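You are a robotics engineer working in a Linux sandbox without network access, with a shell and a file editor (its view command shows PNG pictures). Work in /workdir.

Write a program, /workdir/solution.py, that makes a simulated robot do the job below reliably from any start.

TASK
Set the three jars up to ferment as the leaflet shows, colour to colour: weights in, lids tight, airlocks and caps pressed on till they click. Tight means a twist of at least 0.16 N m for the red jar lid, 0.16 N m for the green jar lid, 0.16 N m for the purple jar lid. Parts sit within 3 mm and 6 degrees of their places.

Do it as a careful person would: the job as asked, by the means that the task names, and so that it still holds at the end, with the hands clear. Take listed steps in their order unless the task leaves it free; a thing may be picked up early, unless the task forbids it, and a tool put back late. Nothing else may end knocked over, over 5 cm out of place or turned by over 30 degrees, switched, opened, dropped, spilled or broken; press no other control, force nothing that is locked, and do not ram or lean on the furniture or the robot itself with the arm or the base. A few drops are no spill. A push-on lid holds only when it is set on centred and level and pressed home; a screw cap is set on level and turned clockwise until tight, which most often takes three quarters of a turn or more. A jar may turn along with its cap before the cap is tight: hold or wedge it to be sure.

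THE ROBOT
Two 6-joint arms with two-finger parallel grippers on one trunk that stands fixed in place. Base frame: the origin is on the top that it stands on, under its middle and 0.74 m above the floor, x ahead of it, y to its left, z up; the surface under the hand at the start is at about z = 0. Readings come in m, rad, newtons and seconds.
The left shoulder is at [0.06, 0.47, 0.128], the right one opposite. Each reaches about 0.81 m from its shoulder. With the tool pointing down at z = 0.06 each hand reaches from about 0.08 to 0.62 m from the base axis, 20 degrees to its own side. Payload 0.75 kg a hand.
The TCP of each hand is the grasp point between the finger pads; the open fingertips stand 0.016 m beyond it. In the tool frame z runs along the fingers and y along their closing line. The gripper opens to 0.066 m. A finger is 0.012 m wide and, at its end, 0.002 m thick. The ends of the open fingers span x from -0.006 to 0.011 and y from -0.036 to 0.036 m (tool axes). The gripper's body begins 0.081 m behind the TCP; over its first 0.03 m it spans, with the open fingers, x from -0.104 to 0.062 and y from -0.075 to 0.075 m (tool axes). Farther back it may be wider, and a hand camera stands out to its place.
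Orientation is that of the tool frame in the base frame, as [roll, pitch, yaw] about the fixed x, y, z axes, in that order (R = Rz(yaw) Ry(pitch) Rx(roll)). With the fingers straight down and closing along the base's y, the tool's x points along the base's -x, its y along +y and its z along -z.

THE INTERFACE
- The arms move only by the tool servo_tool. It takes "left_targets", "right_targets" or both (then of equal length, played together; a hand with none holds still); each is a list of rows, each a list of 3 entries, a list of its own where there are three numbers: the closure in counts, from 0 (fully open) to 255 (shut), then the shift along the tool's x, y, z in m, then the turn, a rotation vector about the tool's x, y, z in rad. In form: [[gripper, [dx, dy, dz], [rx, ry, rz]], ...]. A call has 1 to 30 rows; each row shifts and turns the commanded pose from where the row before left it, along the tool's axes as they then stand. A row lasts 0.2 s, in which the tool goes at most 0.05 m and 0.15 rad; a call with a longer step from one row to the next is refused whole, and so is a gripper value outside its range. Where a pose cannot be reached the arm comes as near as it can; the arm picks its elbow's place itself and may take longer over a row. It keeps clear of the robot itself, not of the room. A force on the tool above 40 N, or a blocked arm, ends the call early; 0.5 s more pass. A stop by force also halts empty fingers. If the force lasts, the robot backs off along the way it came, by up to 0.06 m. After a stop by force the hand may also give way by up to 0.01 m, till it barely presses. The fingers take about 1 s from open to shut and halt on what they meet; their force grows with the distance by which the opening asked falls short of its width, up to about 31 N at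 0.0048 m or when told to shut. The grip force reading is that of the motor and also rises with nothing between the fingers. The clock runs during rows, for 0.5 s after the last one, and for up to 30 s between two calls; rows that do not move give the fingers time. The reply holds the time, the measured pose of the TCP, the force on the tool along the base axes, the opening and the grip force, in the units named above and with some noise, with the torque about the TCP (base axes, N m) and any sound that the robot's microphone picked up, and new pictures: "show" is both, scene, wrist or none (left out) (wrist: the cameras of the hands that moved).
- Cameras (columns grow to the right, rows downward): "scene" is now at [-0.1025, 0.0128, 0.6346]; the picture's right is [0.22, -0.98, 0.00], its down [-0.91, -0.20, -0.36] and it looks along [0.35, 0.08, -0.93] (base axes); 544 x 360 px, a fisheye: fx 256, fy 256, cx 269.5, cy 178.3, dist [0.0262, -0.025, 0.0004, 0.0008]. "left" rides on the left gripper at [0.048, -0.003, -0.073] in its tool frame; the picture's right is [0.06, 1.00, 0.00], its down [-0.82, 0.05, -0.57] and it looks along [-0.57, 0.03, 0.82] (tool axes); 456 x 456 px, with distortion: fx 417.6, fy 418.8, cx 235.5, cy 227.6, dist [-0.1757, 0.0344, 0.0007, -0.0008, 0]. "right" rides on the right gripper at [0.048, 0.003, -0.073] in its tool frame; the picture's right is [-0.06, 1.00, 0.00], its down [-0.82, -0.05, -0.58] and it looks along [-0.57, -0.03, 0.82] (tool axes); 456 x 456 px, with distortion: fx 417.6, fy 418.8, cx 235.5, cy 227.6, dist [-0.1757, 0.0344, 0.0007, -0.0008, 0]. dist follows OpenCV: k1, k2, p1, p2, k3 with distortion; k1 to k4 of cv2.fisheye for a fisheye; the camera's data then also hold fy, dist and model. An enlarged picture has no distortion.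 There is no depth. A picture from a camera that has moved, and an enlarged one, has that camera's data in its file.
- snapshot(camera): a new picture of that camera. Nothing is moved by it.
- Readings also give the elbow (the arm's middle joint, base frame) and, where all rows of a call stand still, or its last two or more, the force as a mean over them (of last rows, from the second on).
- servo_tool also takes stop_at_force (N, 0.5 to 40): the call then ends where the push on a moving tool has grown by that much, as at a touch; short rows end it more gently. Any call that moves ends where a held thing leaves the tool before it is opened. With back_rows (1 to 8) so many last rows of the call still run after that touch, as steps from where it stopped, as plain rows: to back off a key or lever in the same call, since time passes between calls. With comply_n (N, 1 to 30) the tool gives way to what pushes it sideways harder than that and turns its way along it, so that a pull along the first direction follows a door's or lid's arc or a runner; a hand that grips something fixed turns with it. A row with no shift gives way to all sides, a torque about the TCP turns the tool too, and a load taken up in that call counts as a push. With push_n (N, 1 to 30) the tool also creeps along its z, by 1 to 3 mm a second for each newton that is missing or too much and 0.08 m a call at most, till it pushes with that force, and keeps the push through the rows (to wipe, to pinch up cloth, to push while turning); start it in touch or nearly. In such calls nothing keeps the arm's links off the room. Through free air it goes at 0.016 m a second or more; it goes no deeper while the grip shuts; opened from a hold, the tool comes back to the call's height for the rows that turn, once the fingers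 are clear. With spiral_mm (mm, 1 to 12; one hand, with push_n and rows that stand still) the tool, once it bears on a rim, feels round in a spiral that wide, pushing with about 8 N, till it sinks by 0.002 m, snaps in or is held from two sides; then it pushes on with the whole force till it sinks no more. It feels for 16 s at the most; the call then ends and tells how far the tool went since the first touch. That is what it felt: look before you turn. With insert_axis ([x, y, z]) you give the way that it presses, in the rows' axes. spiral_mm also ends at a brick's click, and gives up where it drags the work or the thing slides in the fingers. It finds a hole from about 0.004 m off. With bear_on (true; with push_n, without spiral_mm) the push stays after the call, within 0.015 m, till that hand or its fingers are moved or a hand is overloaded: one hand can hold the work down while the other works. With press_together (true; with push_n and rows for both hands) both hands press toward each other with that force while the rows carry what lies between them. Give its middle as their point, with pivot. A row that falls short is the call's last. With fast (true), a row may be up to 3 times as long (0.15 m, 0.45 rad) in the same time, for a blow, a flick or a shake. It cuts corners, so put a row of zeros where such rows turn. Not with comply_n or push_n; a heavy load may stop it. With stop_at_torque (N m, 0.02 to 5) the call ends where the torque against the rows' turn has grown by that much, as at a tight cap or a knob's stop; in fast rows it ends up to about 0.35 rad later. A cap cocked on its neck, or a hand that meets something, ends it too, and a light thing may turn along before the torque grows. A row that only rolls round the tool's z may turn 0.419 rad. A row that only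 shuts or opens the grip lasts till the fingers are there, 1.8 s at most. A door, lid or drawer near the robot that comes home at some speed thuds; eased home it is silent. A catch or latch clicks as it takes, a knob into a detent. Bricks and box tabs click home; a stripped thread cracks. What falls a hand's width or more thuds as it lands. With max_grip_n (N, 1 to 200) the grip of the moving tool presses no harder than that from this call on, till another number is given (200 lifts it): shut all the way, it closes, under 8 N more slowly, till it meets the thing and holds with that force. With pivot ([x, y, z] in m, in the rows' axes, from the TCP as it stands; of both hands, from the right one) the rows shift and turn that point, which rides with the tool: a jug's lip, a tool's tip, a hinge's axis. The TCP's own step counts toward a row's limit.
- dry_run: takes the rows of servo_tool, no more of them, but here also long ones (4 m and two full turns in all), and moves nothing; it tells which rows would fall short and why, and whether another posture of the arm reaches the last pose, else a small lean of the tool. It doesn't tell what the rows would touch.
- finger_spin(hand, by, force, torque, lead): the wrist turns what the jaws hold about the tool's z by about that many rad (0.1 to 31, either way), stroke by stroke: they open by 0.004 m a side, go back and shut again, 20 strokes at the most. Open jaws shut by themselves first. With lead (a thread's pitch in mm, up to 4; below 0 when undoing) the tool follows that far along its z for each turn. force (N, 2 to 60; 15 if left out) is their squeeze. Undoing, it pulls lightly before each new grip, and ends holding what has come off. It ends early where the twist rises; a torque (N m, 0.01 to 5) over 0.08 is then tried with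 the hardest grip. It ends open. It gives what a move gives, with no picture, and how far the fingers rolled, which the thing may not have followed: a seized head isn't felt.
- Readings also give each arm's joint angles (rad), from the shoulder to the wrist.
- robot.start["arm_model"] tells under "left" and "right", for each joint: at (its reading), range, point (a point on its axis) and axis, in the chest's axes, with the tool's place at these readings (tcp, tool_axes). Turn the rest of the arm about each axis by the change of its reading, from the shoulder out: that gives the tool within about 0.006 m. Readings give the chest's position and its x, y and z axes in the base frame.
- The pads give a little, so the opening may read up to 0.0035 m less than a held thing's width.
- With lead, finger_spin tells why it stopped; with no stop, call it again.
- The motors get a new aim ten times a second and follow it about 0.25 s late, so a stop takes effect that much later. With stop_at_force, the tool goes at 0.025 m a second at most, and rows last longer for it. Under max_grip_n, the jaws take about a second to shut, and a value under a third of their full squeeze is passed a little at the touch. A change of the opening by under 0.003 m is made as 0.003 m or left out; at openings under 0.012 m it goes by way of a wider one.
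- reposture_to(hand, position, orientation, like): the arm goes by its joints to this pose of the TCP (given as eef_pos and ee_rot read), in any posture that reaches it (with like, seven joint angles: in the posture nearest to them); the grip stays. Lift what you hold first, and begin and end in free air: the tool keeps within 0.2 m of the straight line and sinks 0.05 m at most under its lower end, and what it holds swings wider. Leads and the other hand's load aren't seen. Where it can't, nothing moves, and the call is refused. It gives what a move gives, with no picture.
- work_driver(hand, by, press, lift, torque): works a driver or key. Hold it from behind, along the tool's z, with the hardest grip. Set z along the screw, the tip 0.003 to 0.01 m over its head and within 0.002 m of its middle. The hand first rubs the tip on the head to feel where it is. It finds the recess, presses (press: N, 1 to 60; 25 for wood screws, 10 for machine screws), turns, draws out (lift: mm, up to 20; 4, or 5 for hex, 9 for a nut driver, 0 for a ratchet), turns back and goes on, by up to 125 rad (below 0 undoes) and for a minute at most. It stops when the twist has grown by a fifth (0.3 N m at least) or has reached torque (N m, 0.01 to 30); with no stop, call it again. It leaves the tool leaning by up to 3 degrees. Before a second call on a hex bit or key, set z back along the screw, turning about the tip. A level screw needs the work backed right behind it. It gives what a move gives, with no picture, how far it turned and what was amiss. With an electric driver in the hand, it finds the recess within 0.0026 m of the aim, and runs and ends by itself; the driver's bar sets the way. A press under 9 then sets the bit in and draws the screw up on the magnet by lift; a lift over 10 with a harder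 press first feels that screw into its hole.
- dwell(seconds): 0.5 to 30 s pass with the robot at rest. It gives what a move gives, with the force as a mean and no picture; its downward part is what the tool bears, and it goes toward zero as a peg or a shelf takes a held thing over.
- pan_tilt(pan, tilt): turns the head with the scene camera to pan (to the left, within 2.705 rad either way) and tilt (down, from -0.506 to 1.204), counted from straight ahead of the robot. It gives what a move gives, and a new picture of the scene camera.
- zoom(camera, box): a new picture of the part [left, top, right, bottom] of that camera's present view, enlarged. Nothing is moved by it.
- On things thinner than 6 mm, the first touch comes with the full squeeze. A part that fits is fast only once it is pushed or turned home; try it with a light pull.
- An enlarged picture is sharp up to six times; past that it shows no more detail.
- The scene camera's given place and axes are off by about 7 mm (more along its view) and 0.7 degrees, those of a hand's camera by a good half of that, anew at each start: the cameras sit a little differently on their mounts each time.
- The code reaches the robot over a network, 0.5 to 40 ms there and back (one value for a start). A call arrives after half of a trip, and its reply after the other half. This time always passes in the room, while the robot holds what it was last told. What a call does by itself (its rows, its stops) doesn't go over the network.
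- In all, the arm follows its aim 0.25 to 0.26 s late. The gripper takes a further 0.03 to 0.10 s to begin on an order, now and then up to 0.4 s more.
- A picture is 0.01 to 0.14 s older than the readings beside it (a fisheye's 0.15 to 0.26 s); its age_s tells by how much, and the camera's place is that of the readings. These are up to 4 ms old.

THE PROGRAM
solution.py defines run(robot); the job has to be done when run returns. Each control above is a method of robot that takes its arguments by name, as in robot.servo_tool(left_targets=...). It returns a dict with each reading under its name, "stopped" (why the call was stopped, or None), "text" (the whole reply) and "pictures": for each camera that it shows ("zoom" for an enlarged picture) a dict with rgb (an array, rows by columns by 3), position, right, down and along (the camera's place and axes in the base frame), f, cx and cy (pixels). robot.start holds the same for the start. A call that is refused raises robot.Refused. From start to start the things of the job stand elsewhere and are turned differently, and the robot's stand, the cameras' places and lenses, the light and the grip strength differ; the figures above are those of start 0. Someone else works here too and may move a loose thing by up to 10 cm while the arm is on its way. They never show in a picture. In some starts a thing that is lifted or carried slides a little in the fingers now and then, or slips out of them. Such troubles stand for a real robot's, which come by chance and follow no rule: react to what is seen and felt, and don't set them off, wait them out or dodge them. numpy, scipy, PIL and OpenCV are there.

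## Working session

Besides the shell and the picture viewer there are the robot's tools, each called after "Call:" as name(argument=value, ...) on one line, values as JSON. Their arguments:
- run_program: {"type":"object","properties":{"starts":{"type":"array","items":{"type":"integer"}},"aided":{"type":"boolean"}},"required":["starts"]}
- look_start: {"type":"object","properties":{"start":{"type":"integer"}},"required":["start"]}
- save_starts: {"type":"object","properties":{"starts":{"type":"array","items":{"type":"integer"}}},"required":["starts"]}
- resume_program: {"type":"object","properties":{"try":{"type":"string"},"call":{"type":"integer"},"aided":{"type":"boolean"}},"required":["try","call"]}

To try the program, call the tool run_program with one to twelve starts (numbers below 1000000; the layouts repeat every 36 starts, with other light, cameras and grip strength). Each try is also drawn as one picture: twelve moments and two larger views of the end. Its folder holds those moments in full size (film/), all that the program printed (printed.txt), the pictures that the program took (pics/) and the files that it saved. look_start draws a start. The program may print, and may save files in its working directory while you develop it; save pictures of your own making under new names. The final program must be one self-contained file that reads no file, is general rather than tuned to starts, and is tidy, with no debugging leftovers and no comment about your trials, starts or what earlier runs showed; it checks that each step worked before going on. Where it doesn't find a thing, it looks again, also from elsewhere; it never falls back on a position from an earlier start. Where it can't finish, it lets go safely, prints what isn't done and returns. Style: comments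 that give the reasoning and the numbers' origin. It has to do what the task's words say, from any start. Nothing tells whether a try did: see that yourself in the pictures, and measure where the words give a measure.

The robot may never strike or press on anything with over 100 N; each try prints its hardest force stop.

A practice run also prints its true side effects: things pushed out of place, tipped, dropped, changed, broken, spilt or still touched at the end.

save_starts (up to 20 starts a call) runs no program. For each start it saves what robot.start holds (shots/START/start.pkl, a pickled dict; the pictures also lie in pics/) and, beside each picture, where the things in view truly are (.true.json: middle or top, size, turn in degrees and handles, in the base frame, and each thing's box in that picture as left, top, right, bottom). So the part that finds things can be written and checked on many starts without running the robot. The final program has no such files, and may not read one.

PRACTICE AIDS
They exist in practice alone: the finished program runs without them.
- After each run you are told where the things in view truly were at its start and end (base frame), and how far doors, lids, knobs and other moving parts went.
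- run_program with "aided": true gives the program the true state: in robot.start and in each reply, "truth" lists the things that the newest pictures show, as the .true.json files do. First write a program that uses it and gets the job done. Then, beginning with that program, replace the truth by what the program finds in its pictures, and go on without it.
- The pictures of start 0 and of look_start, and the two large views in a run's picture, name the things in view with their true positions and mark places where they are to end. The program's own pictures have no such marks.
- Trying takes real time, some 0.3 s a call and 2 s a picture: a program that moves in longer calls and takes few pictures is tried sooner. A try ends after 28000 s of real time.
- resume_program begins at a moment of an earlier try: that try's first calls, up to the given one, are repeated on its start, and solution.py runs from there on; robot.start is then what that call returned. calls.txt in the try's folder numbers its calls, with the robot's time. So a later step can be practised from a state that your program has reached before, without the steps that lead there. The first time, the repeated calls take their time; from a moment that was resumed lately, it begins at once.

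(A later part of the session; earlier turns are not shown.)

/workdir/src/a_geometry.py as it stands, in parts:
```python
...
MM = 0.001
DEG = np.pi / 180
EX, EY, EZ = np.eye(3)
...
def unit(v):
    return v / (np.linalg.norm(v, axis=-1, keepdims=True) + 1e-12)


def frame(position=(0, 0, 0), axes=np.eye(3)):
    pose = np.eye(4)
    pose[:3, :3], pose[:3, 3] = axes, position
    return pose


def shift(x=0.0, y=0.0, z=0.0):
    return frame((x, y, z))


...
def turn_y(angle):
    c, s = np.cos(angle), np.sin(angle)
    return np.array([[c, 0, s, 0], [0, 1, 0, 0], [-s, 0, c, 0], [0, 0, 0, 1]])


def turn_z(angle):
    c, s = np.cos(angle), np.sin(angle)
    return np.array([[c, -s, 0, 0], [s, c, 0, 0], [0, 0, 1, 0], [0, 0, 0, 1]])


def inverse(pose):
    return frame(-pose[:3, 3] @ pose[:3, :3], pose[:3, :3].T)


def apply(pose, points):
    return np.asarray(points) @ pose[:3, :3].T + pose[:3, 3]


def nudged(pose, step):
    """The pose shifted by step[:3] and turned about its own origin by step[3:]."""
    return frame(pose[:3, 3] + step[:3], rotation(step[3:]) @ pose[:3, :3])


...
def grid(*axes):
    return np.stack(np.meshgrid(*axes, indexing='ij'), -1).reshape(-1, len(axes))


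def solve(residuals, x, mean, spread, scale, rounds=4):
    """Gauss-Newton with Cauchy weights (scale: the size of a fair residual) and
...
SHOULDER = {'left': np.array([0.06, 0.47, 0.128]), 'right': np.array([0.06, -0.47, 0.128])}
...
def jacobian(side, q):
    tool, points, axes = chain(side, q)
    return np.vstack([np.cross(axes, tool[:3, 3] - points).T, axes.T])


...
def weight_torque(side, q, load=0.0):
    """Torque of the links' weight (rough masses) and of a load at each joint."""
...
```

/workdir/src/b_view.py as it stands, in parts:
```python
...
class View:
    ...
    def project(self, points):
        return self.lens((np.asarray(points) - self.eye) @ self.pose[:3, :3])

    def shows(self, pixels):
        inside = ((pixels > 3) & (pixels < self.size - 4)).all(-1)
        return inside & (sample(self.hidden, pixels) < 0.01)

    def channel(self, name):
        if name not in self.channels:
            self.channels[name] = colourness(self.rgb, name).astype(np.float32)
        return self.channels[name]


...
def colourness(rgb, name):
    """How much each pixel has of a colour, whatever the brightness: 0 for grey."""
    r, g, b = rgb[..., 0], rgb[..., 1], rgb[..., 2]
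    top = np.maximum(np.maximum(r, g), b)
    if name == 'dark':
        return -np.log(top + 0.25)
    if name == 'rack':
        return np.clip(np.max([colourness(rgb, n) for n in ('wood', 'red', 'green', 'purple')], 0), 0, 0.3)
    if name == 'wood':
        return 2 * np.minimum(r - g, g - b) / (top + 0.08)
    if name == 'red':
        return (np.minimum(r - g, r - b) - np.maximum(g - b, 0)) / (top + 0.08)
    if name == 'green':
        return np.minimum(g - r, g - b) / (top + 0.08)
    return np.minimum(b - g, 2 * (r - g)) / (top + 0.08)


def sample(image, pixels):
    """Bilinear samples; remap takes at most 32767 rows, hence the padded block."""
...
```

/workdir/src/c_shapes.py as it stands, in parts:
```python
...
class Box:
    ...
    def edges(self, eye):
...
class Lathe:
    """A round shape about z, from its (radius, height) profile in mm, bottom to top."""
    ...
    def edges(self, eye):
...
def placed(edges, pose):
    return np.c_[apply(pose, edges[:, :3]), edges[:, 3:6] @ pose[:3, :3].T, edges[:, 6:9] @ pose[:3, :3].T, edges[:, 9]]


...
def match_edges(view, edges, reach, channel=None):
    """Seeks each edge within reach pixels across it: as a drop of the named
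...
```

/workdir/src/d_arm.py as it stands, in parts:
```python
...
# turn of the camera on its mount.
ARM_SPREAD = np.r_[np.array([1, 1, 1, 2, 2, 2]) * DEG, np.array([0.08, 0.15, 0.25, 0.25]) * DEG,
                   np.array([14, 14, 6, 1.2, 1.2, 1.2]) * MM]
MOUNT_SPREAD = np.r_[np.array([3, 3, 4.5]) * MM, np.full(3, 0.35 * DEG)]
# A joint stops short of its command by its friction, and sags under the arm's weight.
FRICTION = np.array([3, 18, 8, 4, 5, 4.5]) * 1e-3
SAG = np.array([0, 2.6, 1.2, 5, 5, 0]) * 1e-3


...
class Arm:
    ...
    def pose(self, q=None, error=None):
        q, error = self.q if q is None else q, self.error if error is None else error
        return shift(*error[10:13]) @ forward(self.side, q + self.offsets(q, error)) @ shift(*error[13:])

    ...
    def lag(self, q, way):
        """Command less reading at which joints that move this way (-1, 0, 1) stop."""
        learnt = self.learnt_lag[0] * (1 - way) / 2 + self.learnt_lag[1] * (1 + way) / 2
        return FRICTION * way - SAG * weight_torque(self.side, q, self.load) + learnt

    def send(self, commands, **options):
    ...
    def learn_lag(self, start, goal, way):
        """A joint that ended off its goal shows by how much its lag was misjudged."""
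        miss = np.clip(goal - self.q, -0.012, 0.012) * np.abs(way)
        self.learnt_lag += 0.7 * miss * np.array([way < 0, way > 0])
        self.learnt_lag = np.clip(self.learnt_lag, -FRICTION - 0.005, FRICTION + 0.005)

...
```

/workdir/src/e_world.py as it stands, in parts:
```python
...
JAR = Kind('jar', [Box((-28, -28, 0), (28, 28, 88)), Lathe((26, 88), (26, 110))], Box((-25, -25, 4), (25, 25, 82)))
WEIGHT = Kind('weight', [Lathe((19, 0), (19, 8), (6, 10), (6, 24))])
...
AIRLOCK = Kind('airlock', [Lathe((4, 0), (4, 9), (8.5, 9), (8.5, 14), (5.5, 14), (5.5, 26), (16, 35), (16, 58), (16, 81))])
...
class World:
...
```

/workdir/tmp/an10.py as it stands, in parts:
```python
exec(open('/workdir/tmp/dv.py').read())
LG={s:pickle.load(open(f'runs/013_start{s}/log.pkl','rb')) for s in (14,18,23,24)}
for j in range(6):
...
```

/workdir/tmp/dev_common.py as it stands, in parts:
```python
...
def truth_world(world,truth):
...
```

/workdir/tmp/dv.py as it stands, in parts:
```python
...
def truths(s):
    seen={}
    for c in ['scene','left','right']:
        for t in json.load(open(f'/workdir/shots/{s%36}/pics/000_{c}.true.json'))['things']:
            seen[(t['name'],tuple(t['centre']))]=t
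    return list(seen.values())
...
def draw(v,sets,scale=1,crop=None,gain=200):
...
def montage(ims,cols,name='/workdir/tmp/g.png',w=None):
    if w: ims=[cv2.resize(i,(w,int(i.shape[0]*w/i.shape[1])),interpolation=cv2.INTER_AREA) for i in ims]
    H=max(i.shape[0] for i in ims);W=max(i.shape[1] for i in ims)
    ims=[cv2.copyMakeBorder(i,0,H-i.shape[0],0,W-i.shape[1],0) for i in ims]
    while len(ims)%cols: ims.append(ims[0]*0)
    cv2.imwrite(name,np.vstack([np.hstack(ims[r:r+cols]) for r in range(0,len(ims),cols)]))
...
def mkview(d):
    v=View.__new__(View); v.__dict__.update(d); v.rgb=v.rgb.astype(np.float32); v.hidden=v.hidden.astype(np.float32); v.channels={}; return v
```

View /workdir/tmp/g.png

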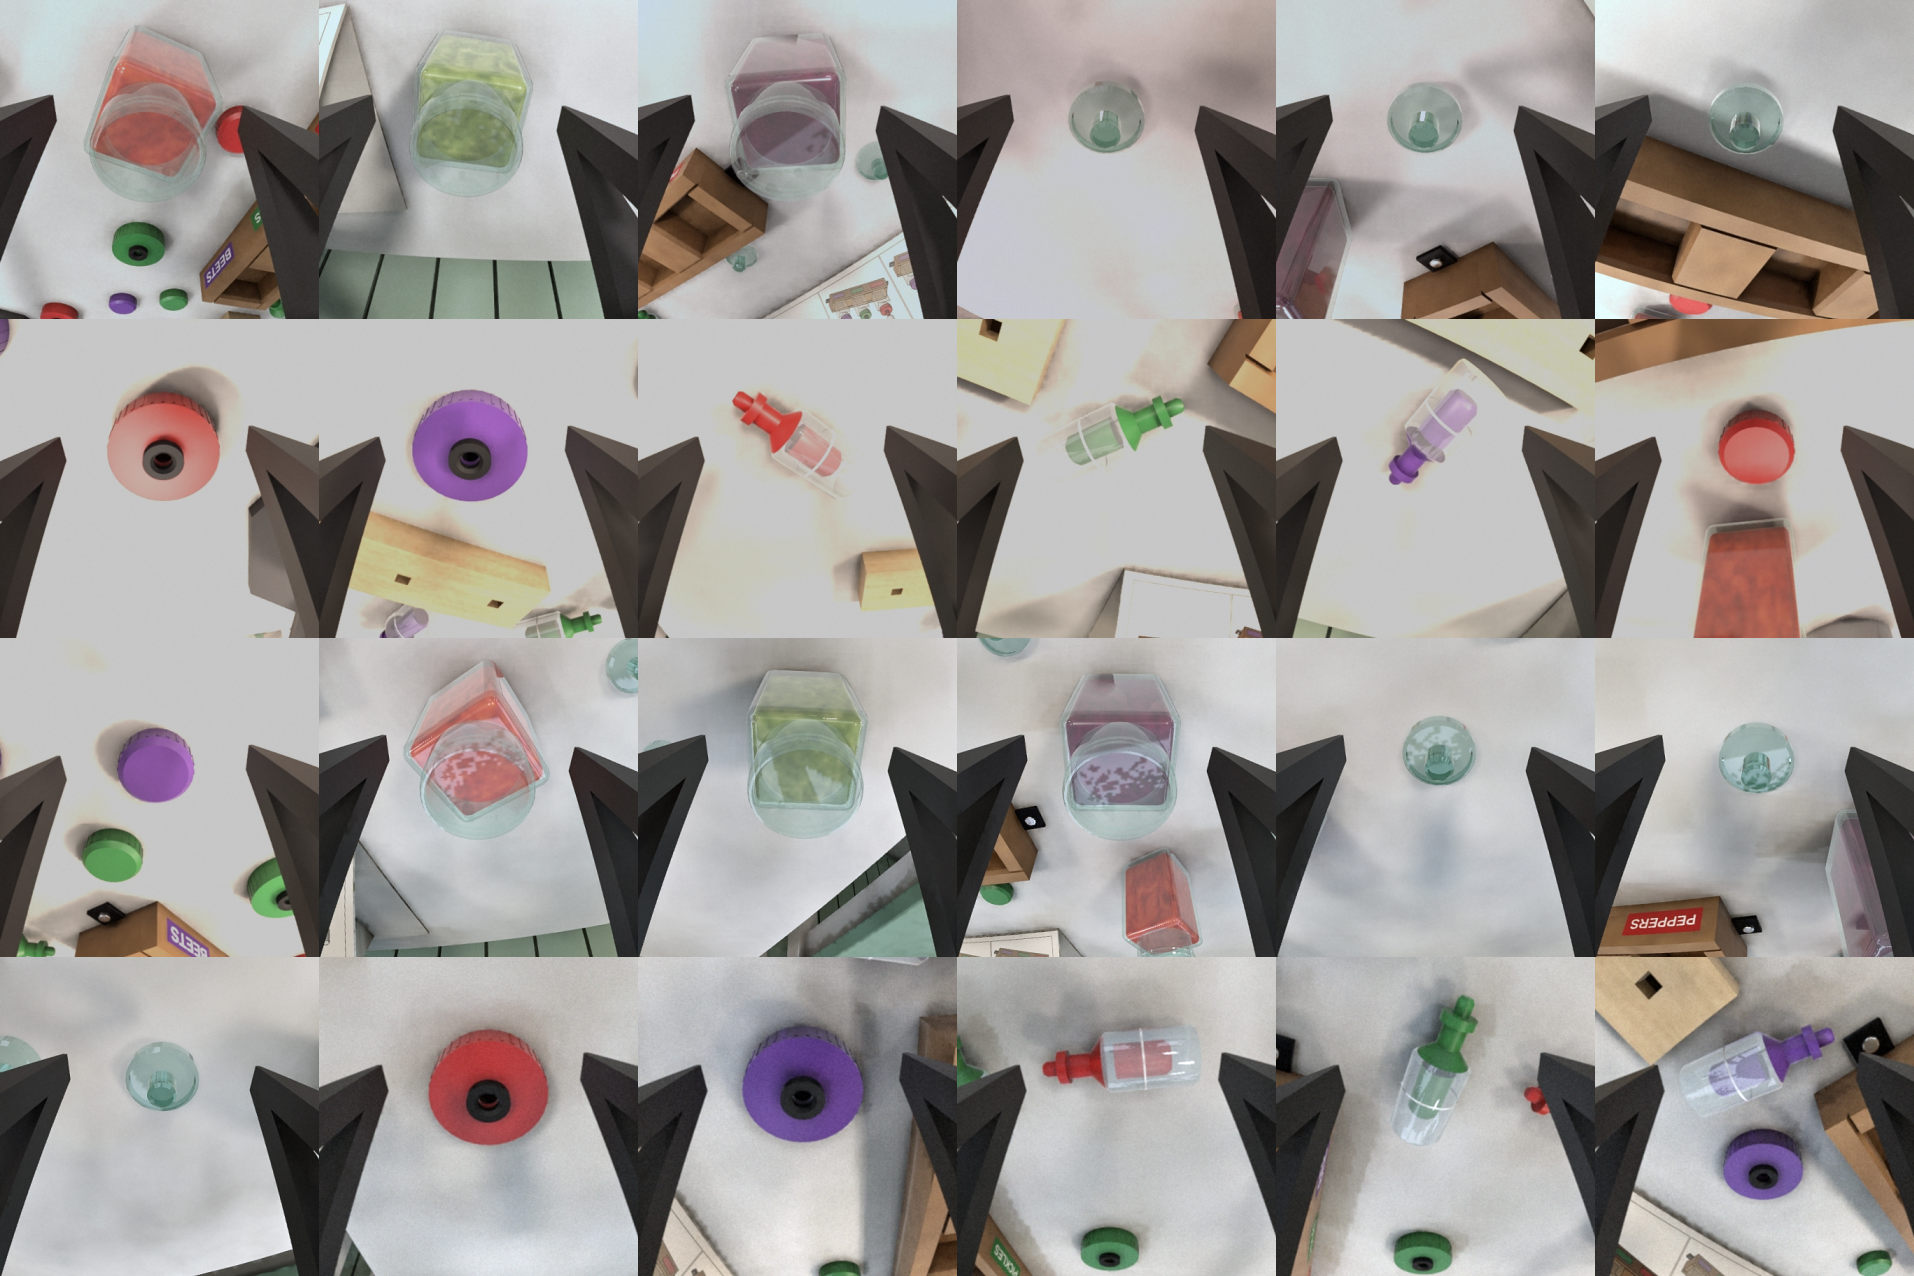

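```bash
cd /workdir; python - <<'E'
exec(open('/workdir/tmp/dv.py').read())
np.set_printoptions(formatter={'float':lambda x:'%6.1f'%x})
l=pickle.load(open(f'runs/013_start23/log.pkl','rb'))
F0=np.array([3.3,10,3.5,2.5,5,3.2]);F1=np.array([0,1.6,1.5,4,2,0]);S=np.array([0,3.2,1.7,11,6,0])
for side,st,goal,way,cmd,q,load in l['lags']:
    if side=='right':
        t=weight_torque(side,q); pred=way*(F0+F1*abs(t))-S*t; r=(cmd-q)*1000-pred
        print((q/DEG).round().astype(int),way.astype(int),r,jacobian(side,q)@r,'%.2f'%np.abs(q-st).max())
E
```

```text
[-25 -45 107  -1 100   1] [-1 -1  1 -1  1 -1] [ -16.3   -2.6   -0.5    8.0   -1.0  -11.9] [  -0.7   -0.7    0.6    1.5   -5.1   -1.2] 1.31
[  45    3  102   14   36 -165] [ 1  1 -1  1 -1 -1] [   1.2    2.7   -1.6   -8.3    2.3    5.4] [   0.2   -0.1   -1.2   -6.1   -0.3   -0.1] 2.89
[  77   20   87  -44   67 -147] [ 1  1 -1 -1  1  1] [  -1.0    1.3   -1.8   -0.5   -0.9   -2.5] [   0.6    0.4    0.0   -0.6   -0.7    1.6] 1.01
[ 72  47  36 -45 112 -85] [-1  1 -1 -1  1  1] [   0.8    0.0   -2.5    7.6    1.3    4.1] [  -1.3    0.7   -0.4    6.0    4.8   -2.0] 1.09
[ 27  16  87  23  93 -41] [-1 -1  1  1 -1  1] [  -3.2   -3.5    4.5    1.2   -0.7    0.3] [  -0.3   -1.2    0.3    0.7    0.9   -4.0] 1.19
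[ 70 -25 138 -40  61   5] [ 1 -1  1 -1 -1  1] [   1.3    2.2   -4.4    1.9    0.2    6.0] [  -0.1    1.4    0.6    6.1    0.9   -4.4] 1.11
[ 36 -28 137  40  45  45] [-1 -1 -1  1 -1  1] [   7.0   -2.7   11.4  -10.4   -2.5    8.1] [  -3.2   -1.5   -4.3  -11.4    4.7    2.8] 1.40
[ 48  46  39   7 115 132] [ 1  1 -1 -1  1  1] [  -0.2    9.1  -13.8    2.0    3.2    3.6] [   0.9    1.4   -1.0    1.3   -0.2   -3.0] 1.72
[ 68  21  79 -14  54 161] [ 1 -1  1 -1 -1  1] [  -1.3    0.4   -3.6    4.4    2.8   -7.0] [   0.2    0.2    0.7   -0.4    1.3    3.4] 1.07
[ 57   0 124   3  59  28] [-1 -1  1  1  1 -1] [   2.4   -7.2    3.9    0.3   -2.9   -0.8] [  -0.9    0.1    1.2    5.3   -3.2    2.9] 2.32
[ 57  -1 124   3  59  28] [-1 -1  1  1 -1  0] [   2.4   -1.3   -0.6    0.9    0.9    1.3] [  -0.7    0.5    0.5    1.2    0.1    0.6] 0.01
[ 57   0 124   4  59  28] [ 0  1 -1  1  0  1] [  -0.6   -2.2    1.0   -4.0   -0.3   -2.3] [   0.6   -0.6    0.4   -0.4   -3.5    4.0] 0.02
[ 57   0 124   4  59  28] [-1 -1  1 -1  0  1] [   3.3   -2.7   -1.8    0.0    0.8    1.2] [  -0.5    1.1    1.2    3.1   -2.0    2.1] 0.01
[ 57   0 124   3  59  28] [ 1  0 -1 -1  1  1] [  -0.5    1.3   -0.7    3.6   -0.6    1.2] [  -0.2    0.5   -0.2    1.5    2.5   -3.7] 0.01
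[  38   36   68    4   79 -135] [-1  1  1  1 -1 -1] [  -0.5   -5.1    8.2   -1.8   -4.7    2.6] [  -0.4   -1.1    0.2   -0.6   -2.3   -3.0] 2.85
[  38   36   68    4   79 -135] [-1 -1  1  1 -1  1] [  -1.1    2.2   -0.5   -2.0    1.1   -2.7] [   0.4   -0.9   -1.0   -3.0    1.0    2.2] 0.02
[  37   36   68    4   79 -135] [-1 -1 -1  0  1 -1] [   1.5   -0.9   11.4    0.8  -12.6   -1.5] [  -1.0    0.4   -2.9    1.8   -1.2    2.0] 0.02
[  38   36   68    4   79 -135] [ 1 -1  1  0 -1 -1] [   0.0    0.6    1.5    0.7   -0.9   -0.5] [  -0.3   -0.0   -0.7   -0.1    1.3    0.2] 0.01
[ 62 -17 137   4  64   4] [ 1  1  1  0 -1  1] [   5.2    0.7   -2.8    0.7    1.1    8.3] [  -0.8    1.2    0.6    0.6   -0.1   -3.4] 2.41
[ 62 -17 137   4  63   4] [ 1 -1 -1  0  1  1] [   6.9   -7.4    0.7    0.5   -4.6   13.4] [  -0.9    1.6    1.4    9.1   -5.4   -7.0] 0.01
[ 62 -17 137   3  64   4] [ 1  1 -1  0  1  1] [   8.1    0.0   -2.1    1.9   -3.8    8.4] [  -1.2    2.2    0.5    5.2   -1.6   -1.4] 0.01
[ 62 -17 136   4  64   3] [ 1 -1 -1  1  1 -1] [   9.7   -2.2   -1.1   -3.4   -2.3   12.2] [  -1.0    1.4    0.7    2.6   -5.5   -1.0] 0.02
[ 62 -17 136   4  64   4] [ 1  1  0 -1  1  1] [   7.1   -0.7   -0.4    4.1   -3.1    9.1] [  -1.7    1.7    0.2    4.6    0.9   -4.1] 0.01
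[-25 -18 137   4  64  -9] [-1  1  1  1 -1 -1] [  -1.2   -6.9    2.8   -5.2   -0.6    6.1] [  -1.0   -0.9    0.7   -6.3   -1.9   -4.8] 1.52
[-25 -18 137   4  64  -9] [-1 -1  1 -1 -1 -1] [   1.1   -6.6    1.3    1.1    3.2    2.3] [  -0.5    0.8    1.1    0.0   -2.2   -1.6] 0.00
[ 30  -4 129   4  59   1] [ 1  1  1 -1 -1  1] [   1.4   -1.7    0.7   -0.8   -3.0    6.3] [   0.3    0.4    0.2    0.9   -3.7   -4.6] 0.97
[ 30  -4 129   3  58   1] [-1  1  0 -1 -1 -1] [  -0.1   -5.7   -2.4    2.0   -1.2    4.0] [   1.2    1.0    2.1    5.7   -7.2   -5.2] 0.01
[ 30  -4 128   4  58   1] [ 0 -1 -1  1  0  0] [   2.8   -4.4    0.7   -4.3   -0.0    8.4] [  -0.1    0.0    1.0   -1.8   -4.8   -3.1] 0.00
[ 30  -4 128   3  58   1] [ 1 -1  1  0  1  1] [   1.4   -4.5    3.1    1.8   -4.1    3.9] [  -0.4    0.6    0.5    3.7   -4.0   -3.7] 0.01
[ 6 22 91  3 69  6] [-1  1 -1  1  1  1] [  -5.7   -2.7    3.4   -3.1   -0.3   -0.1] [  -0.5   -3.1    0.2   -2.9    0.1   -4.4] 0.65
[ 6 22 91  4 69  5] [-1  1  1  1  1 -1] [  -4.8   -3.8    1.4   -2.1   -1.1    1.9] [   0.3   -2.4    1.2   -1.7   -3.6   -5.8] 0.00
[-27 -45 107   0 100  -1] [-1 -1  1 -1  1 -1] [   9.0   -9.4    4.2   -0.1   -1.8   12.5] [  -1.0    2.0    0.2    0.2   -7.9   -3.0] 1.18
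```

```bash
cd /workdir; python - <<'E'
import re
s=open('src/d_arm.py').read()
s=s.replace("""# A joint stops short of its command by its friction, and sags under the arm's weight.
FRICTION = np.array([3, 18, 8, 4, 5, 4.5]) * 1e-3
SAG = np.array([0, 2.6, 1.2, 5, 5, 0]) * 1e-3
""","""# A joint stops short of its command by its friction (rad), which grows with its
# load, and it sags under that load (both in rad per N m).
FRICTION = np.array([3.3, 10, 3.5, 2.5, 5, 3.2]) * 1e-3
LOAD_FRICTION = np.array([0, 1.6, 1.5, 4, 2, 0]) * 1e-3
SAG = np.array([0, 3.2, 1.7, 11, 6, 0]) * 1e-3
""")
s=s.replace("""        return FRICTION * way - SAG * weight_torque(self.side, q, self.load) + learnt
""","""        torque = weight_torque(self.side, q, self.load)
        return (FRICTION + LOAD_FRICTION * np.abs(torque)) * way - SAG * torque + learnt
""")
s=s.replace("np.clip(self.learnt_lag, -FRICTION - 0.005, FRICTION + 0.005)","np.clip(self.learnt_lag, -0.02, 0.02)")
s=s.replace("np.array([1, 1, 1, 2, 2, 2]) * DEG, np.array([0.08, 0.15, 0.25, 0.25]) * DEG,\n                   np.array([14, 14, 6, 1.2, 1.2, 1.2])","np.array([1.2, 0.8, 0.8, 3.5, 2, 1.6]) * DEG, np.array([0.06, 0.18, 0.25, 0.35]) * DEG,\n                   np.array([16, 10, 4, 1.2, 1.2, 1.4])")
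open('src/d_arm.py','w').write(s)
E
cat > tmp/an11.py <<'E'
exec(open('/workdir/tmp/dv.py').read())
LG={s:pickle.load(open(f'runs/013_start{s}/log.pkl','rb')) for s in (14,18,23,24)}
def lying(x,y,yaw): return frame((x,y,0.016))@turn_z(yaw)@turn_y(np.pi/2)@shift(z=-0.0405)
ims=[]
for s in (24,23,18):
  for n,T,d in LG[s]['right']['looks']:
    if 'airlock' not in n: continue
    v=mkview(d); ch=cv2.GaussianBlur(np.clip(v.channel(n.split()[0]),0,0.3),(0,0),1.5); best=-9
    for yaw in np.arange(0,360,4)*DEG:
        P=lying(*T[:2,3],yaw); E=placed(AIRLOCK.look.edges(apply(inverse(P),v.eye)),np.eye(4)); E=E[(E[:,9]>0)&(E[:,2]<0.034)]; E=placed(E,P)
        C=grid(np.arange(-6,6.1,1)*MM,np.arange(-6,6.1,1)*MM,[0])
        sc=(sample(ch,v.project(C[:,None]+E[:,:3]-E[:,6:9]*0.002))-sample(ch,v.project(C[:,None]+E[:,:3]+E[:,6:9]*0.002))).mean(1)
        if sc.max()>best: best,B=sc.max(),frame(C[sc.argmax()])@P
    eye=apply(inverse(B),v.eye); u=unit(np.cross(EZ,eye)); G=grid(np.arange(-22,22,0.1),np.arange(-6,88,0.1))*MM
    im=np.clip(sample(v.rgb,v.project(apply(B,G[:,:1]*u+G[:,1:]*EZ))).reshape(440,940,3)*220,0,255).astype(np.uint8)[...,::-1].copy()
    for z in range(0,85,5):
        for r in range(-20,21,5): cv2.circle(im,(60+z*10,220+r*10),1+(z%10==0 and r%10==0),(255,0,0),-1)
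    print(s,n,(eye/MM).round(),((apply(B,[0,0,0.0405])-T[:3,3])/MM).round(1)); ims.append(im)
montage(ims[:6],2)
E
python tmp/an11.py
```

```text
24 red airlock [-140.   61.   49.] [ 0. -3. 16.]
24 green airlock [-137.  -22.  -24.] [ 1.  1. 16.]
24 purple airlock [-140.  -60.   15.] [ 0. -1. 16.]
23 red airlock [-145.  -58.   79.] [-2.  0. 16.]
23 purple airlock [-146.   66.   44.] [-1.  1. 16.]
18 green airlock [-143.   68.   31.] [-0. -1. 16.]
18 purple airlock [-150.  -32.  -18.] [ 1.  0. 16.]
```

View /workdir/tmp/g.png

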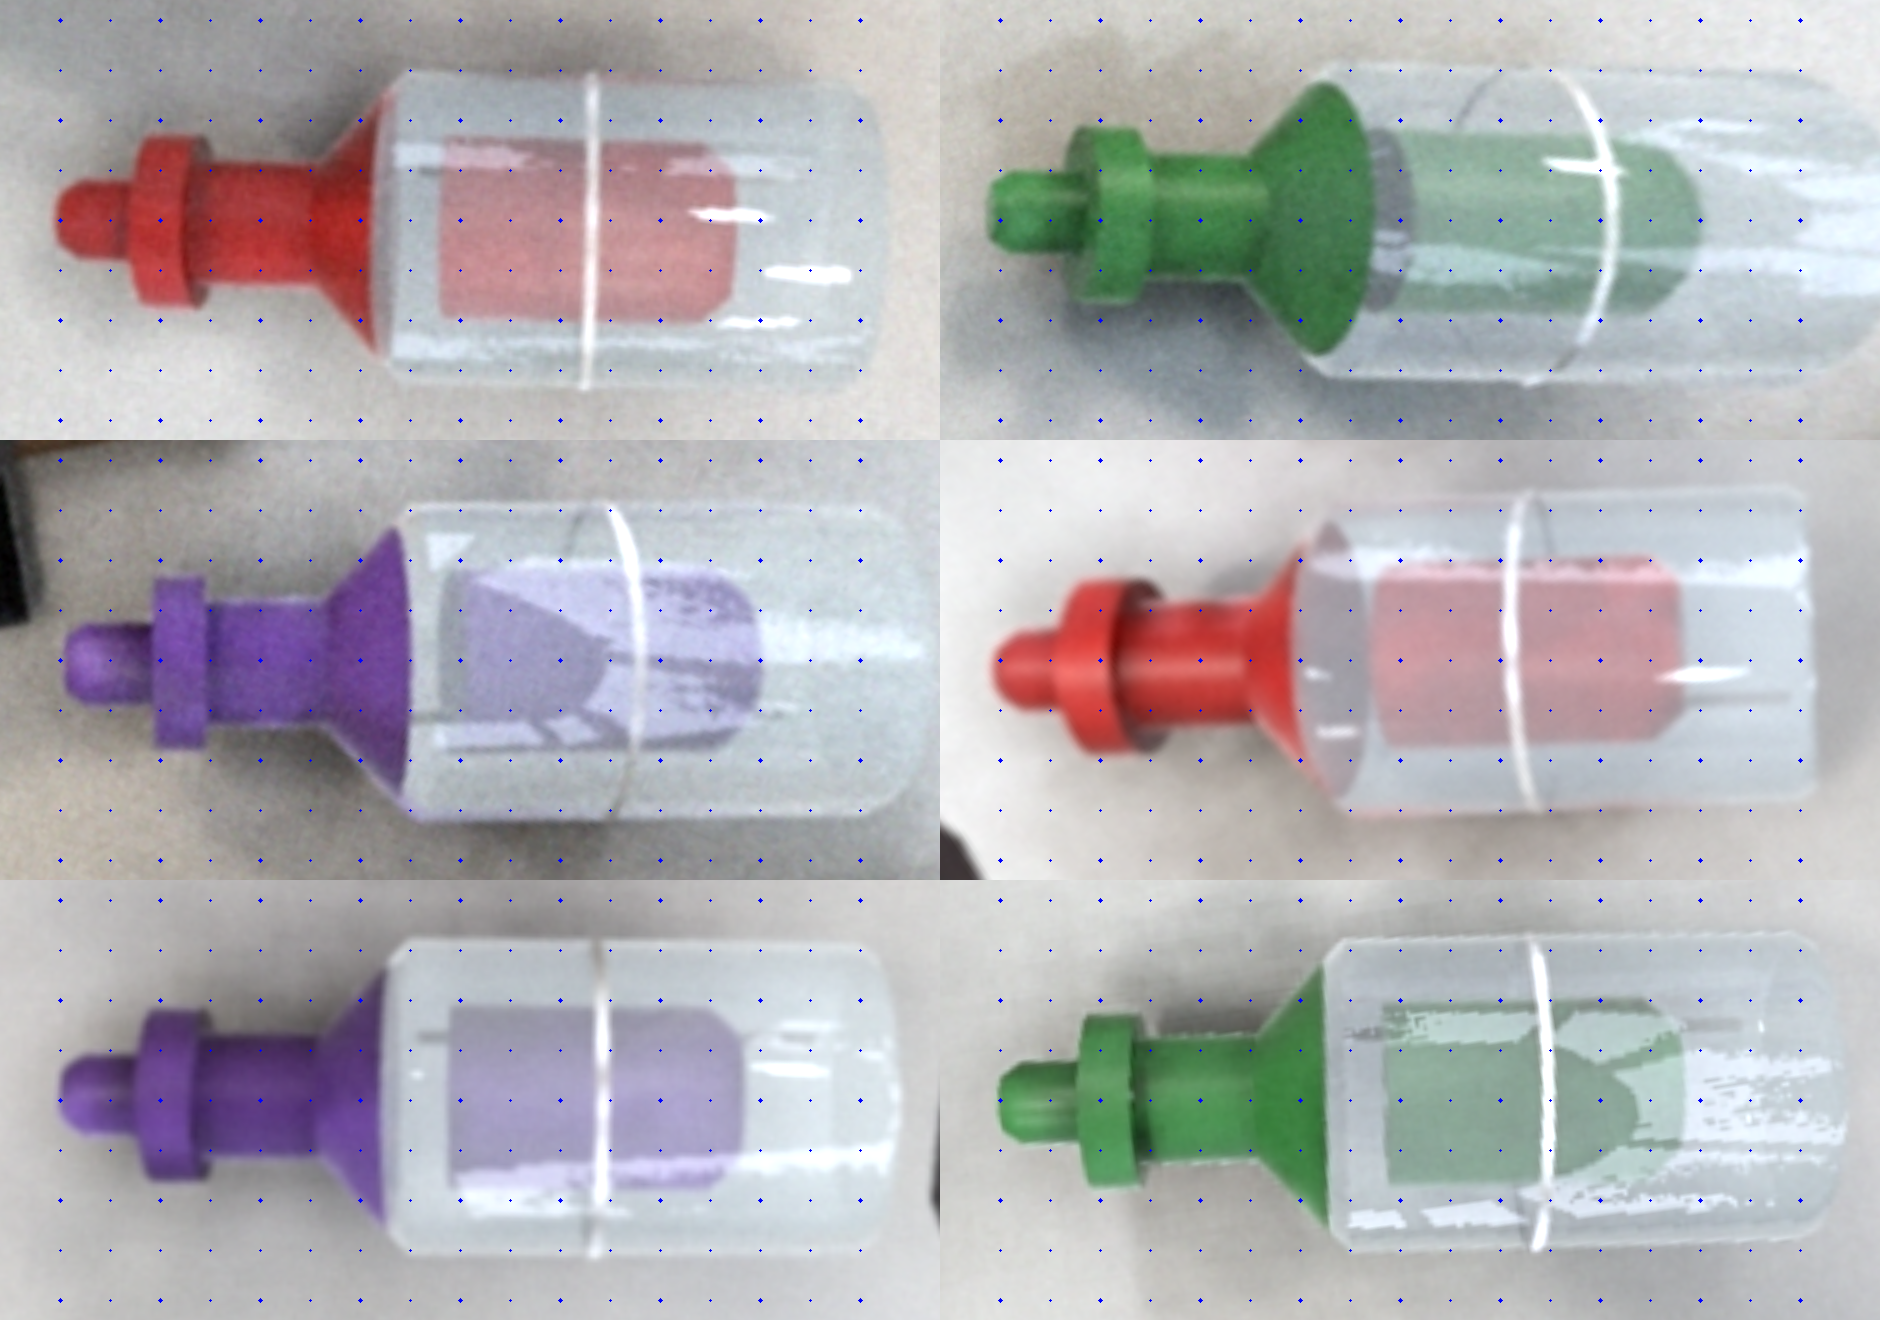

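```bash
cd /workdir; cat > tmp/an12.py <<'E'
exec(open('/workdir/tmp/dv.py').read())
LG={s:pickle.load(open(f'runs/013_start{s}/log.pkl','rb')) for s in (14,18,23,24)}
exec(open('/workdir/tmp/dev_common.py').read())
C=[]
for s,l in LG.items():
    w=World(); truth_world(w,truths(s))
    for h in SHOULDER:
        for d in l[h]['views']+[x[2] for x in l[h]['looks']]:
            v=mkview(d)
            for p in w.parts:
                if p.pose is None: continue
                uv=v.project(apply(p.pose,p.kind.skin)); e=v.eye-p.middle
                if v.shows(uv).mean()>0.97 and (-e@v.pose[:3,2])>0.75*np.linalg.norm(e): C.append((p.kind.name,np.linalg.norm(e),np.degrees(np.arcsin(e[2]/np.linalg.norm(e))),v,p,s))
ims=[]
for k,n in (('jar',4),('weight',4),('lid',4),('cap',4)):
    c=sorted([x for x in C if x[0]==k],key=lambda x:x[1]*(1+max(x[2]-35,0)/25))[:n]
    for _,dist,el,v,p,s in c:
        print(k,s,round(dist,3),round(el)); eye=apply(inverse(p.pose),v.eye)
        uv=v.project(apply(p.pose,p.kind.skin)); m=(uv.min(0)+uv.max(0))/2; r=(uv.max(0)-uv.min(0)).max()/2+8
        sets=[(v.project(apply(p.pose,p.kind.look.edges(eye)[:,:3])),(0,255,255))]
        if k=='jar': sets+=[(v.project(apply(p.pose,so.edges(eye)[:,:3])),(255,0,0)) for so in JAR.solids]
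        ims.append(draw(v,sets,440/(2*r),np.r_[m-r,m+r]))
montage(ims,4)
E
python tmp/an12.py
```

```text
jar 18 0.226 39
jar 18 0.157 66
jar 18 0.159 66
jar 18 0.161 66
weight 18 0.204 39
weight 18 0.25 31
weight 18 0.136 61
weight 18 0.136 62
lid 18 0.2 37
lid 18 0.244 31
lid 23 0.259 36
lid 24 0.137 61
cap 14 0.19 43
cap 14 0.279 28
cap 24 0.141 63
cap 14 0.147 61
```

View /workdir/tmp/g.png

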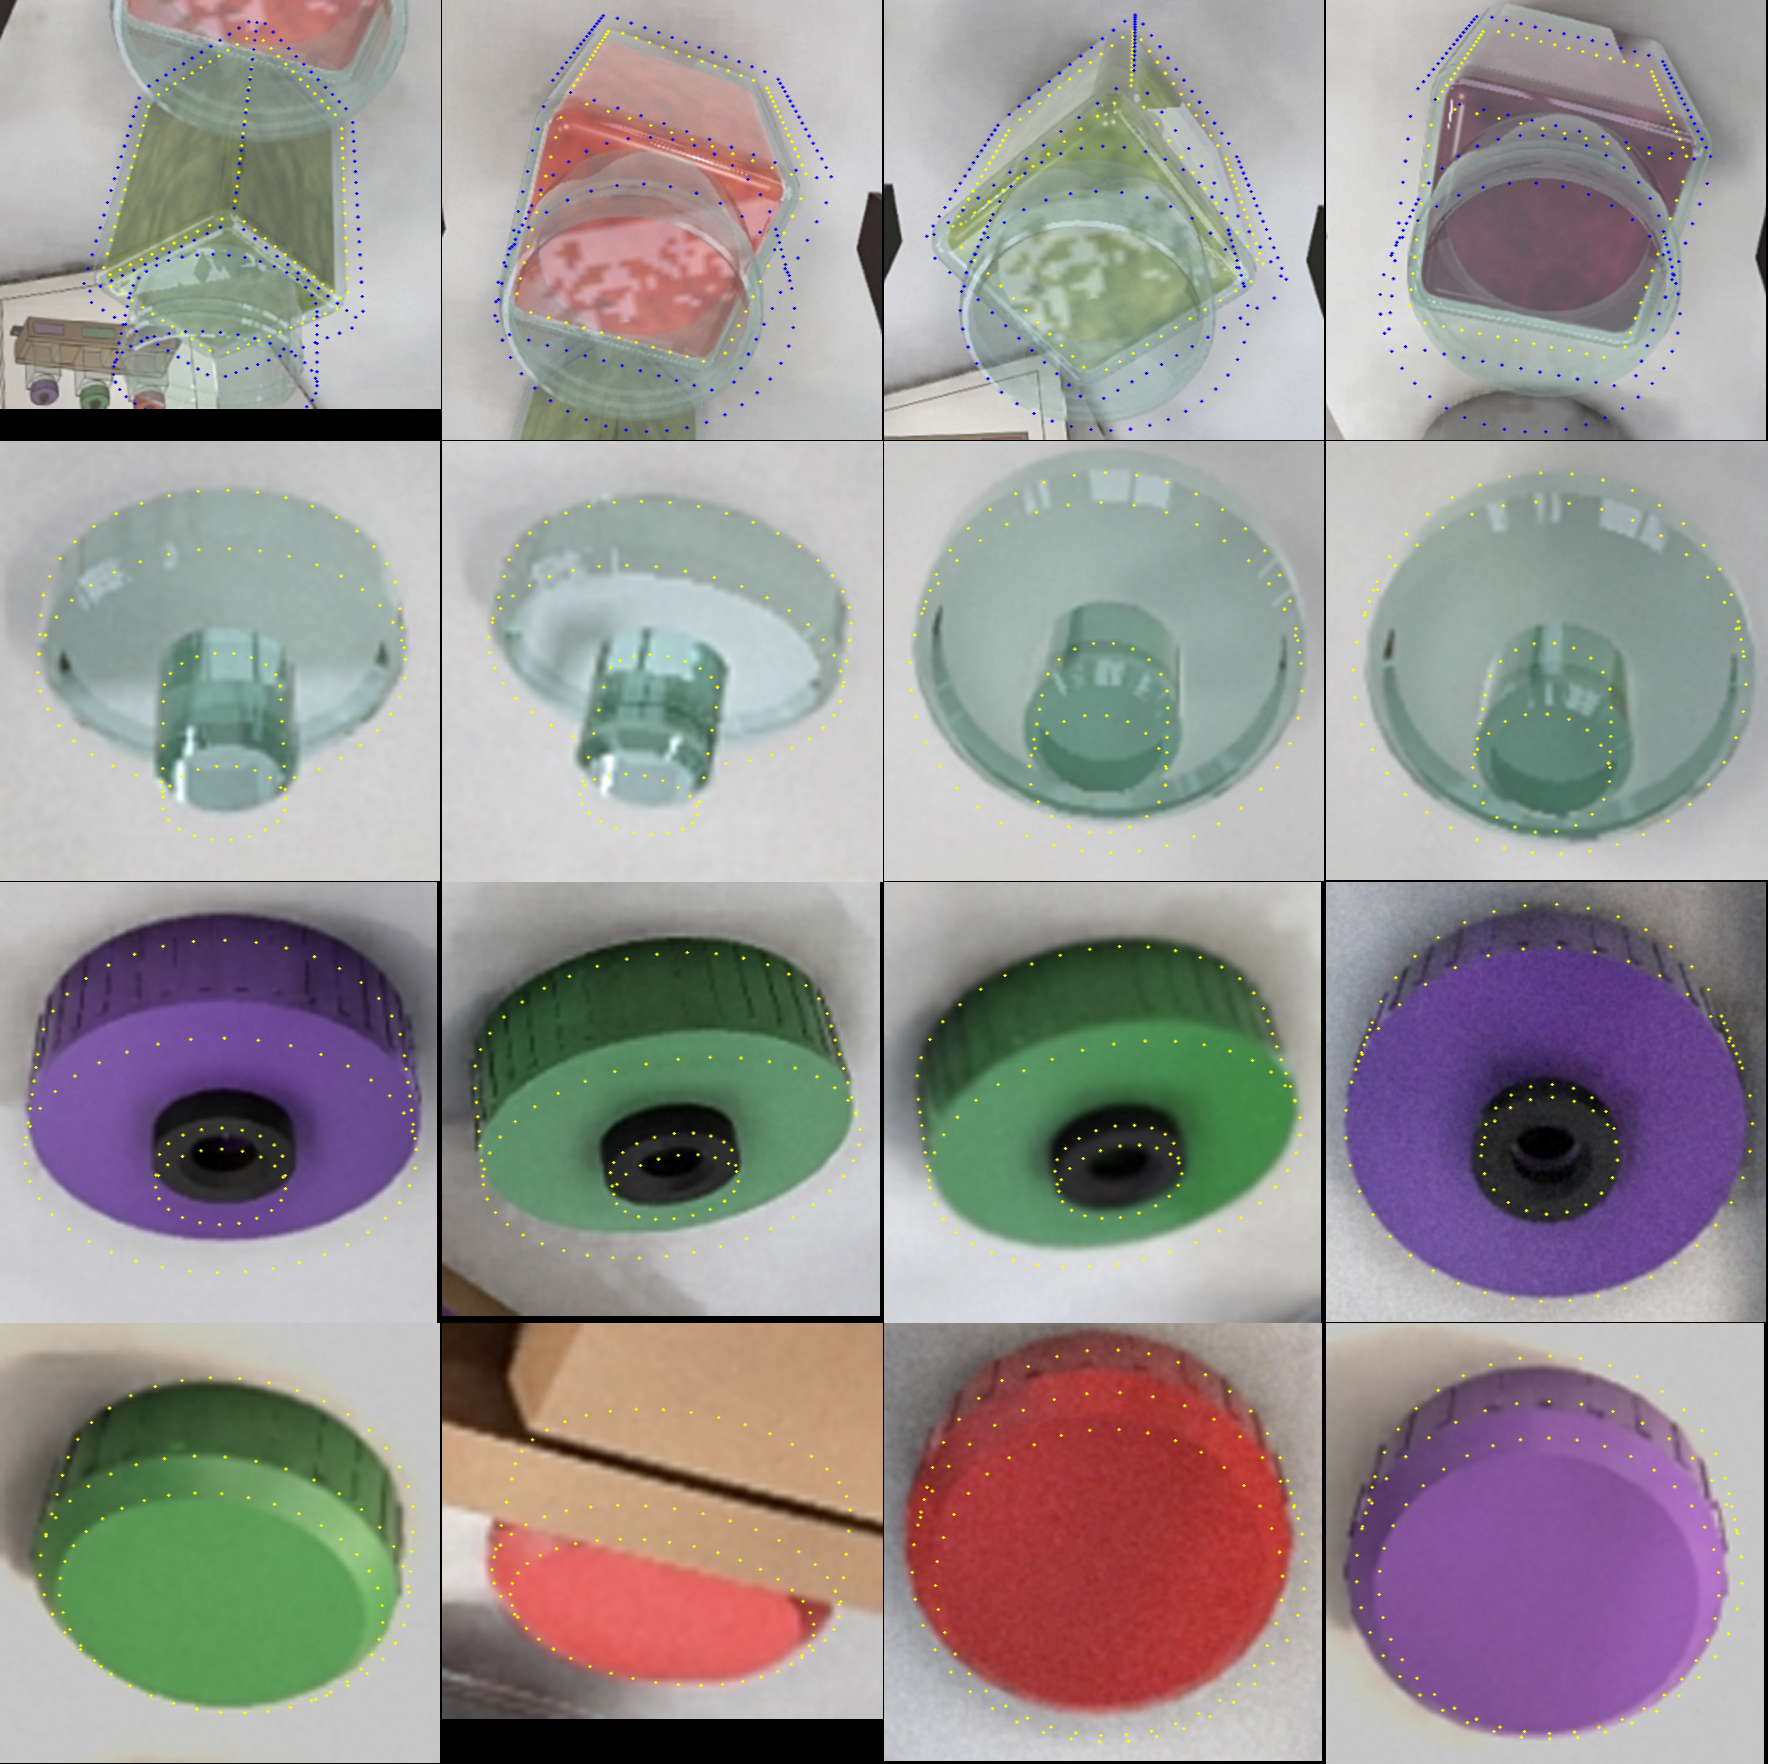

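```bash
cd /workdir; python - <<'E'
s=open('src/b_view.py').read()
s=s.replace("""    if name == 'wood':
""","""    if name == 'glass':
        return np.minimum(g - r, 1.5 * (b - r)) / (top + 0.08)
    if name == 'pickles':
        return (g - b - 2 * np.maximum(r - g, 0)) / (top + 0.08)
    if name == 'beets':
        return np.minimum(r - g, 2 * (b - g) + 0.04) / (top + 0.08)
    if name == 'wood':
""")
open('src/b_view.py','w').write(s)
E
cat > tmp/an13.py <<'E'
exec(open('/workdir/tmp/an12.py').read().split('ims=[]')[0])
from scipy.optimize import least_squares
np.set_printoptions(precision=2)
def chan(p): return 'glass' if p.kind is WEIGHT else {'red':'red','green':'pickles','purple':'beets'}[p.colour] if p.kind is JAR else p.colour
def fitdims(k,make,d0,n=14,maxd=0.3):
    c=sorted([x for x in C if x[0]==k and x[1]<maxd],key=lambda x:x[1]*(1+max(x[2]-40,0)/40))[:n]; d=np.array(d0,float); X=np.zeros((len(c),4))
    for reach in (16,10,6,4,3,2,2,1.5):
        M=[]
        for (_,_,_,v,p,s),x in zip(c,X):
            T=nudged(p.pose,np.r_[x[:3]*MM,0,0,x[3]*DEG]); eye=apply(inverse(T),v.eye); E=make(d).edges(eye)
            dE=[]
            for e in np.eye(len(d))*1e-3:
                E2=make(d+e).edges(eye); dE.append((E2[:,:3]-E[:,:3])/1e-3 if len(E2)==len(E) else E[:,:3]*0)
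            m,nn,w=match_edges(v,placed(E,T),reach,chan(p) if reach>3 or k=='jar' else None); ok=(w>0.03)&((E[:,9]>0)|(reach<=3))
            M.append((v,p,E[ok,:3],np.array(dE)[:,ok],m[ok],nn[ok]))
        def res(z):
            dd=z[:len(d)] if reach<=4 else z[:len(d)]*0; r=[]
            for (v,p,P,dP,m,nn),x in zip(M,z[len(d):].reshape(-1,4)):
                r.append(((v.project(apply(nudged(p.pose,np.r_[x[:3]*MM,0,0,x[3]*DEG]),P+np.tensordot(dd,dP,1)))-m)*nn).sum(1))
            return np.concatenate(r)
        z,_=solve(res,np.r_[d*0,X.ravel()],np.r_[np.array(d0)-d,X.ravel()*0],np.r_[d*0+2,np.tile([4,4,0.5,1],len(c))],max(reach/4,0.4))
        if reach<=4: d+=z[:len(d)]
        X=z[len(d):].reshape(-1,4)
    print(k,d,'res',np.median(np.abs(res(z))).round(2),'z',X[:,2].round(1),'xy',np.hypot(*X[:,:2].T).round(1))
    ims=[]
    for (_,_,_,v,p,s),x in list(zip(c,X))[:5]:
        T=nudged(p.pose,np.r_[x[:3]*MM,0,0,x[3]*DEG]); uv=v.project(apply(T,p.kind.skin)); m=(uv.min(0)+uv.max(0))/2; r=(uv.max(0)-uv.min(0)).max()/2+8
        sets=[(v.project(apply(T,make(d).edges(apply(inverse(T),v.eye))[:,:3])),(0,255,255))]
        if k=='jar': sets+=[(v.project(apply(T,so.edges(apply(inverse(T),v.eye))[:,:3])),(255,0,0)) for so in (Lathe((24,82),(24,110)),)]
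        ims.append(draw(v,sets,380/(2*r),np.r_[m-r,m+r]))
    return ims
ims=fitdims('lid',lambda d:Lathe((d[0],0),(d[1],d[2]),(d[3],d[2]),(d[3],d[4])),[27.5,27.3,16,10,21])
ims+=fitdims('cap',lambda d:Lathe((d[0],0),(d[0],d[1]),(d[2],d[3])),[18.7,11.5,16,14])
ims+=fitdims('weight',lambda d:Lathe((d[0]-1,0),(d[0],1),(d[0],d[1]),(d[2],d[3]),(d[4],d[3]),(d[4],d[5]),(d[4]-2,d[5]+2)),[19,7,17,9,7,22])
ims+=fitdims('jar',lambda d:Box((-d[0],-d[0],d[1]),(d[0],d[0],d[2])),[24.5,4,77],maxd=0.4)
montage(ims,5)
E
python tmp/an13.py
```

```text
lid [27.91 27.55 14.97 10.   19.94] res 0.21 z [-0.7  0.3 -0.4  0.1 -0.7 -0.6 -1.3 -0.9 -0.3 -0.3 -1.2 -0.5 -0.6 -0.3] xy [3.7 1.2 0.6 2.1 0.9 1.1 1.2 0.8 0.4 1.1 1.  0.7 1.2 1.8]
cap [18.87 10.45 15.9  14.07] res 0.3 z [-0.6 -1.3  0.1 -0.2  0.2  0.9 -1.  -0.9 -0.9  0.3  0.4  0.5  0.9] xy [1.5 1.9 0.7 1.7 0.7 1.1 0.7 1.6 1.3 1.  1.6 0.8 0.2]
weight [18.89  7.01 16.9   9.12  7.   20.68] res 0.3 z [-0.7 -0.2  0.1 -0.   0.8 -1.   0.5 -0.5  0.5 -0.3 -0.9  0.7  1.  -1. ] xy [0.8 2.7 1.2 1.3 0.8 1.6 1.8 1.  1.7 2.7 2.4 3.  2.4 0.9]
jar [23.98  2.6  80.57] res 0.36 z [-1.9 -0.   0.5 -0.6  0.7 -0.   0.8  1.1  0.3  1.6 -1.2 -0.8 -0.3] xy [3.9 3.5 3.9 5.2 2.5 1.  2.8 0.3 0.8 1.3 0.6 1.8 2.1]
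```

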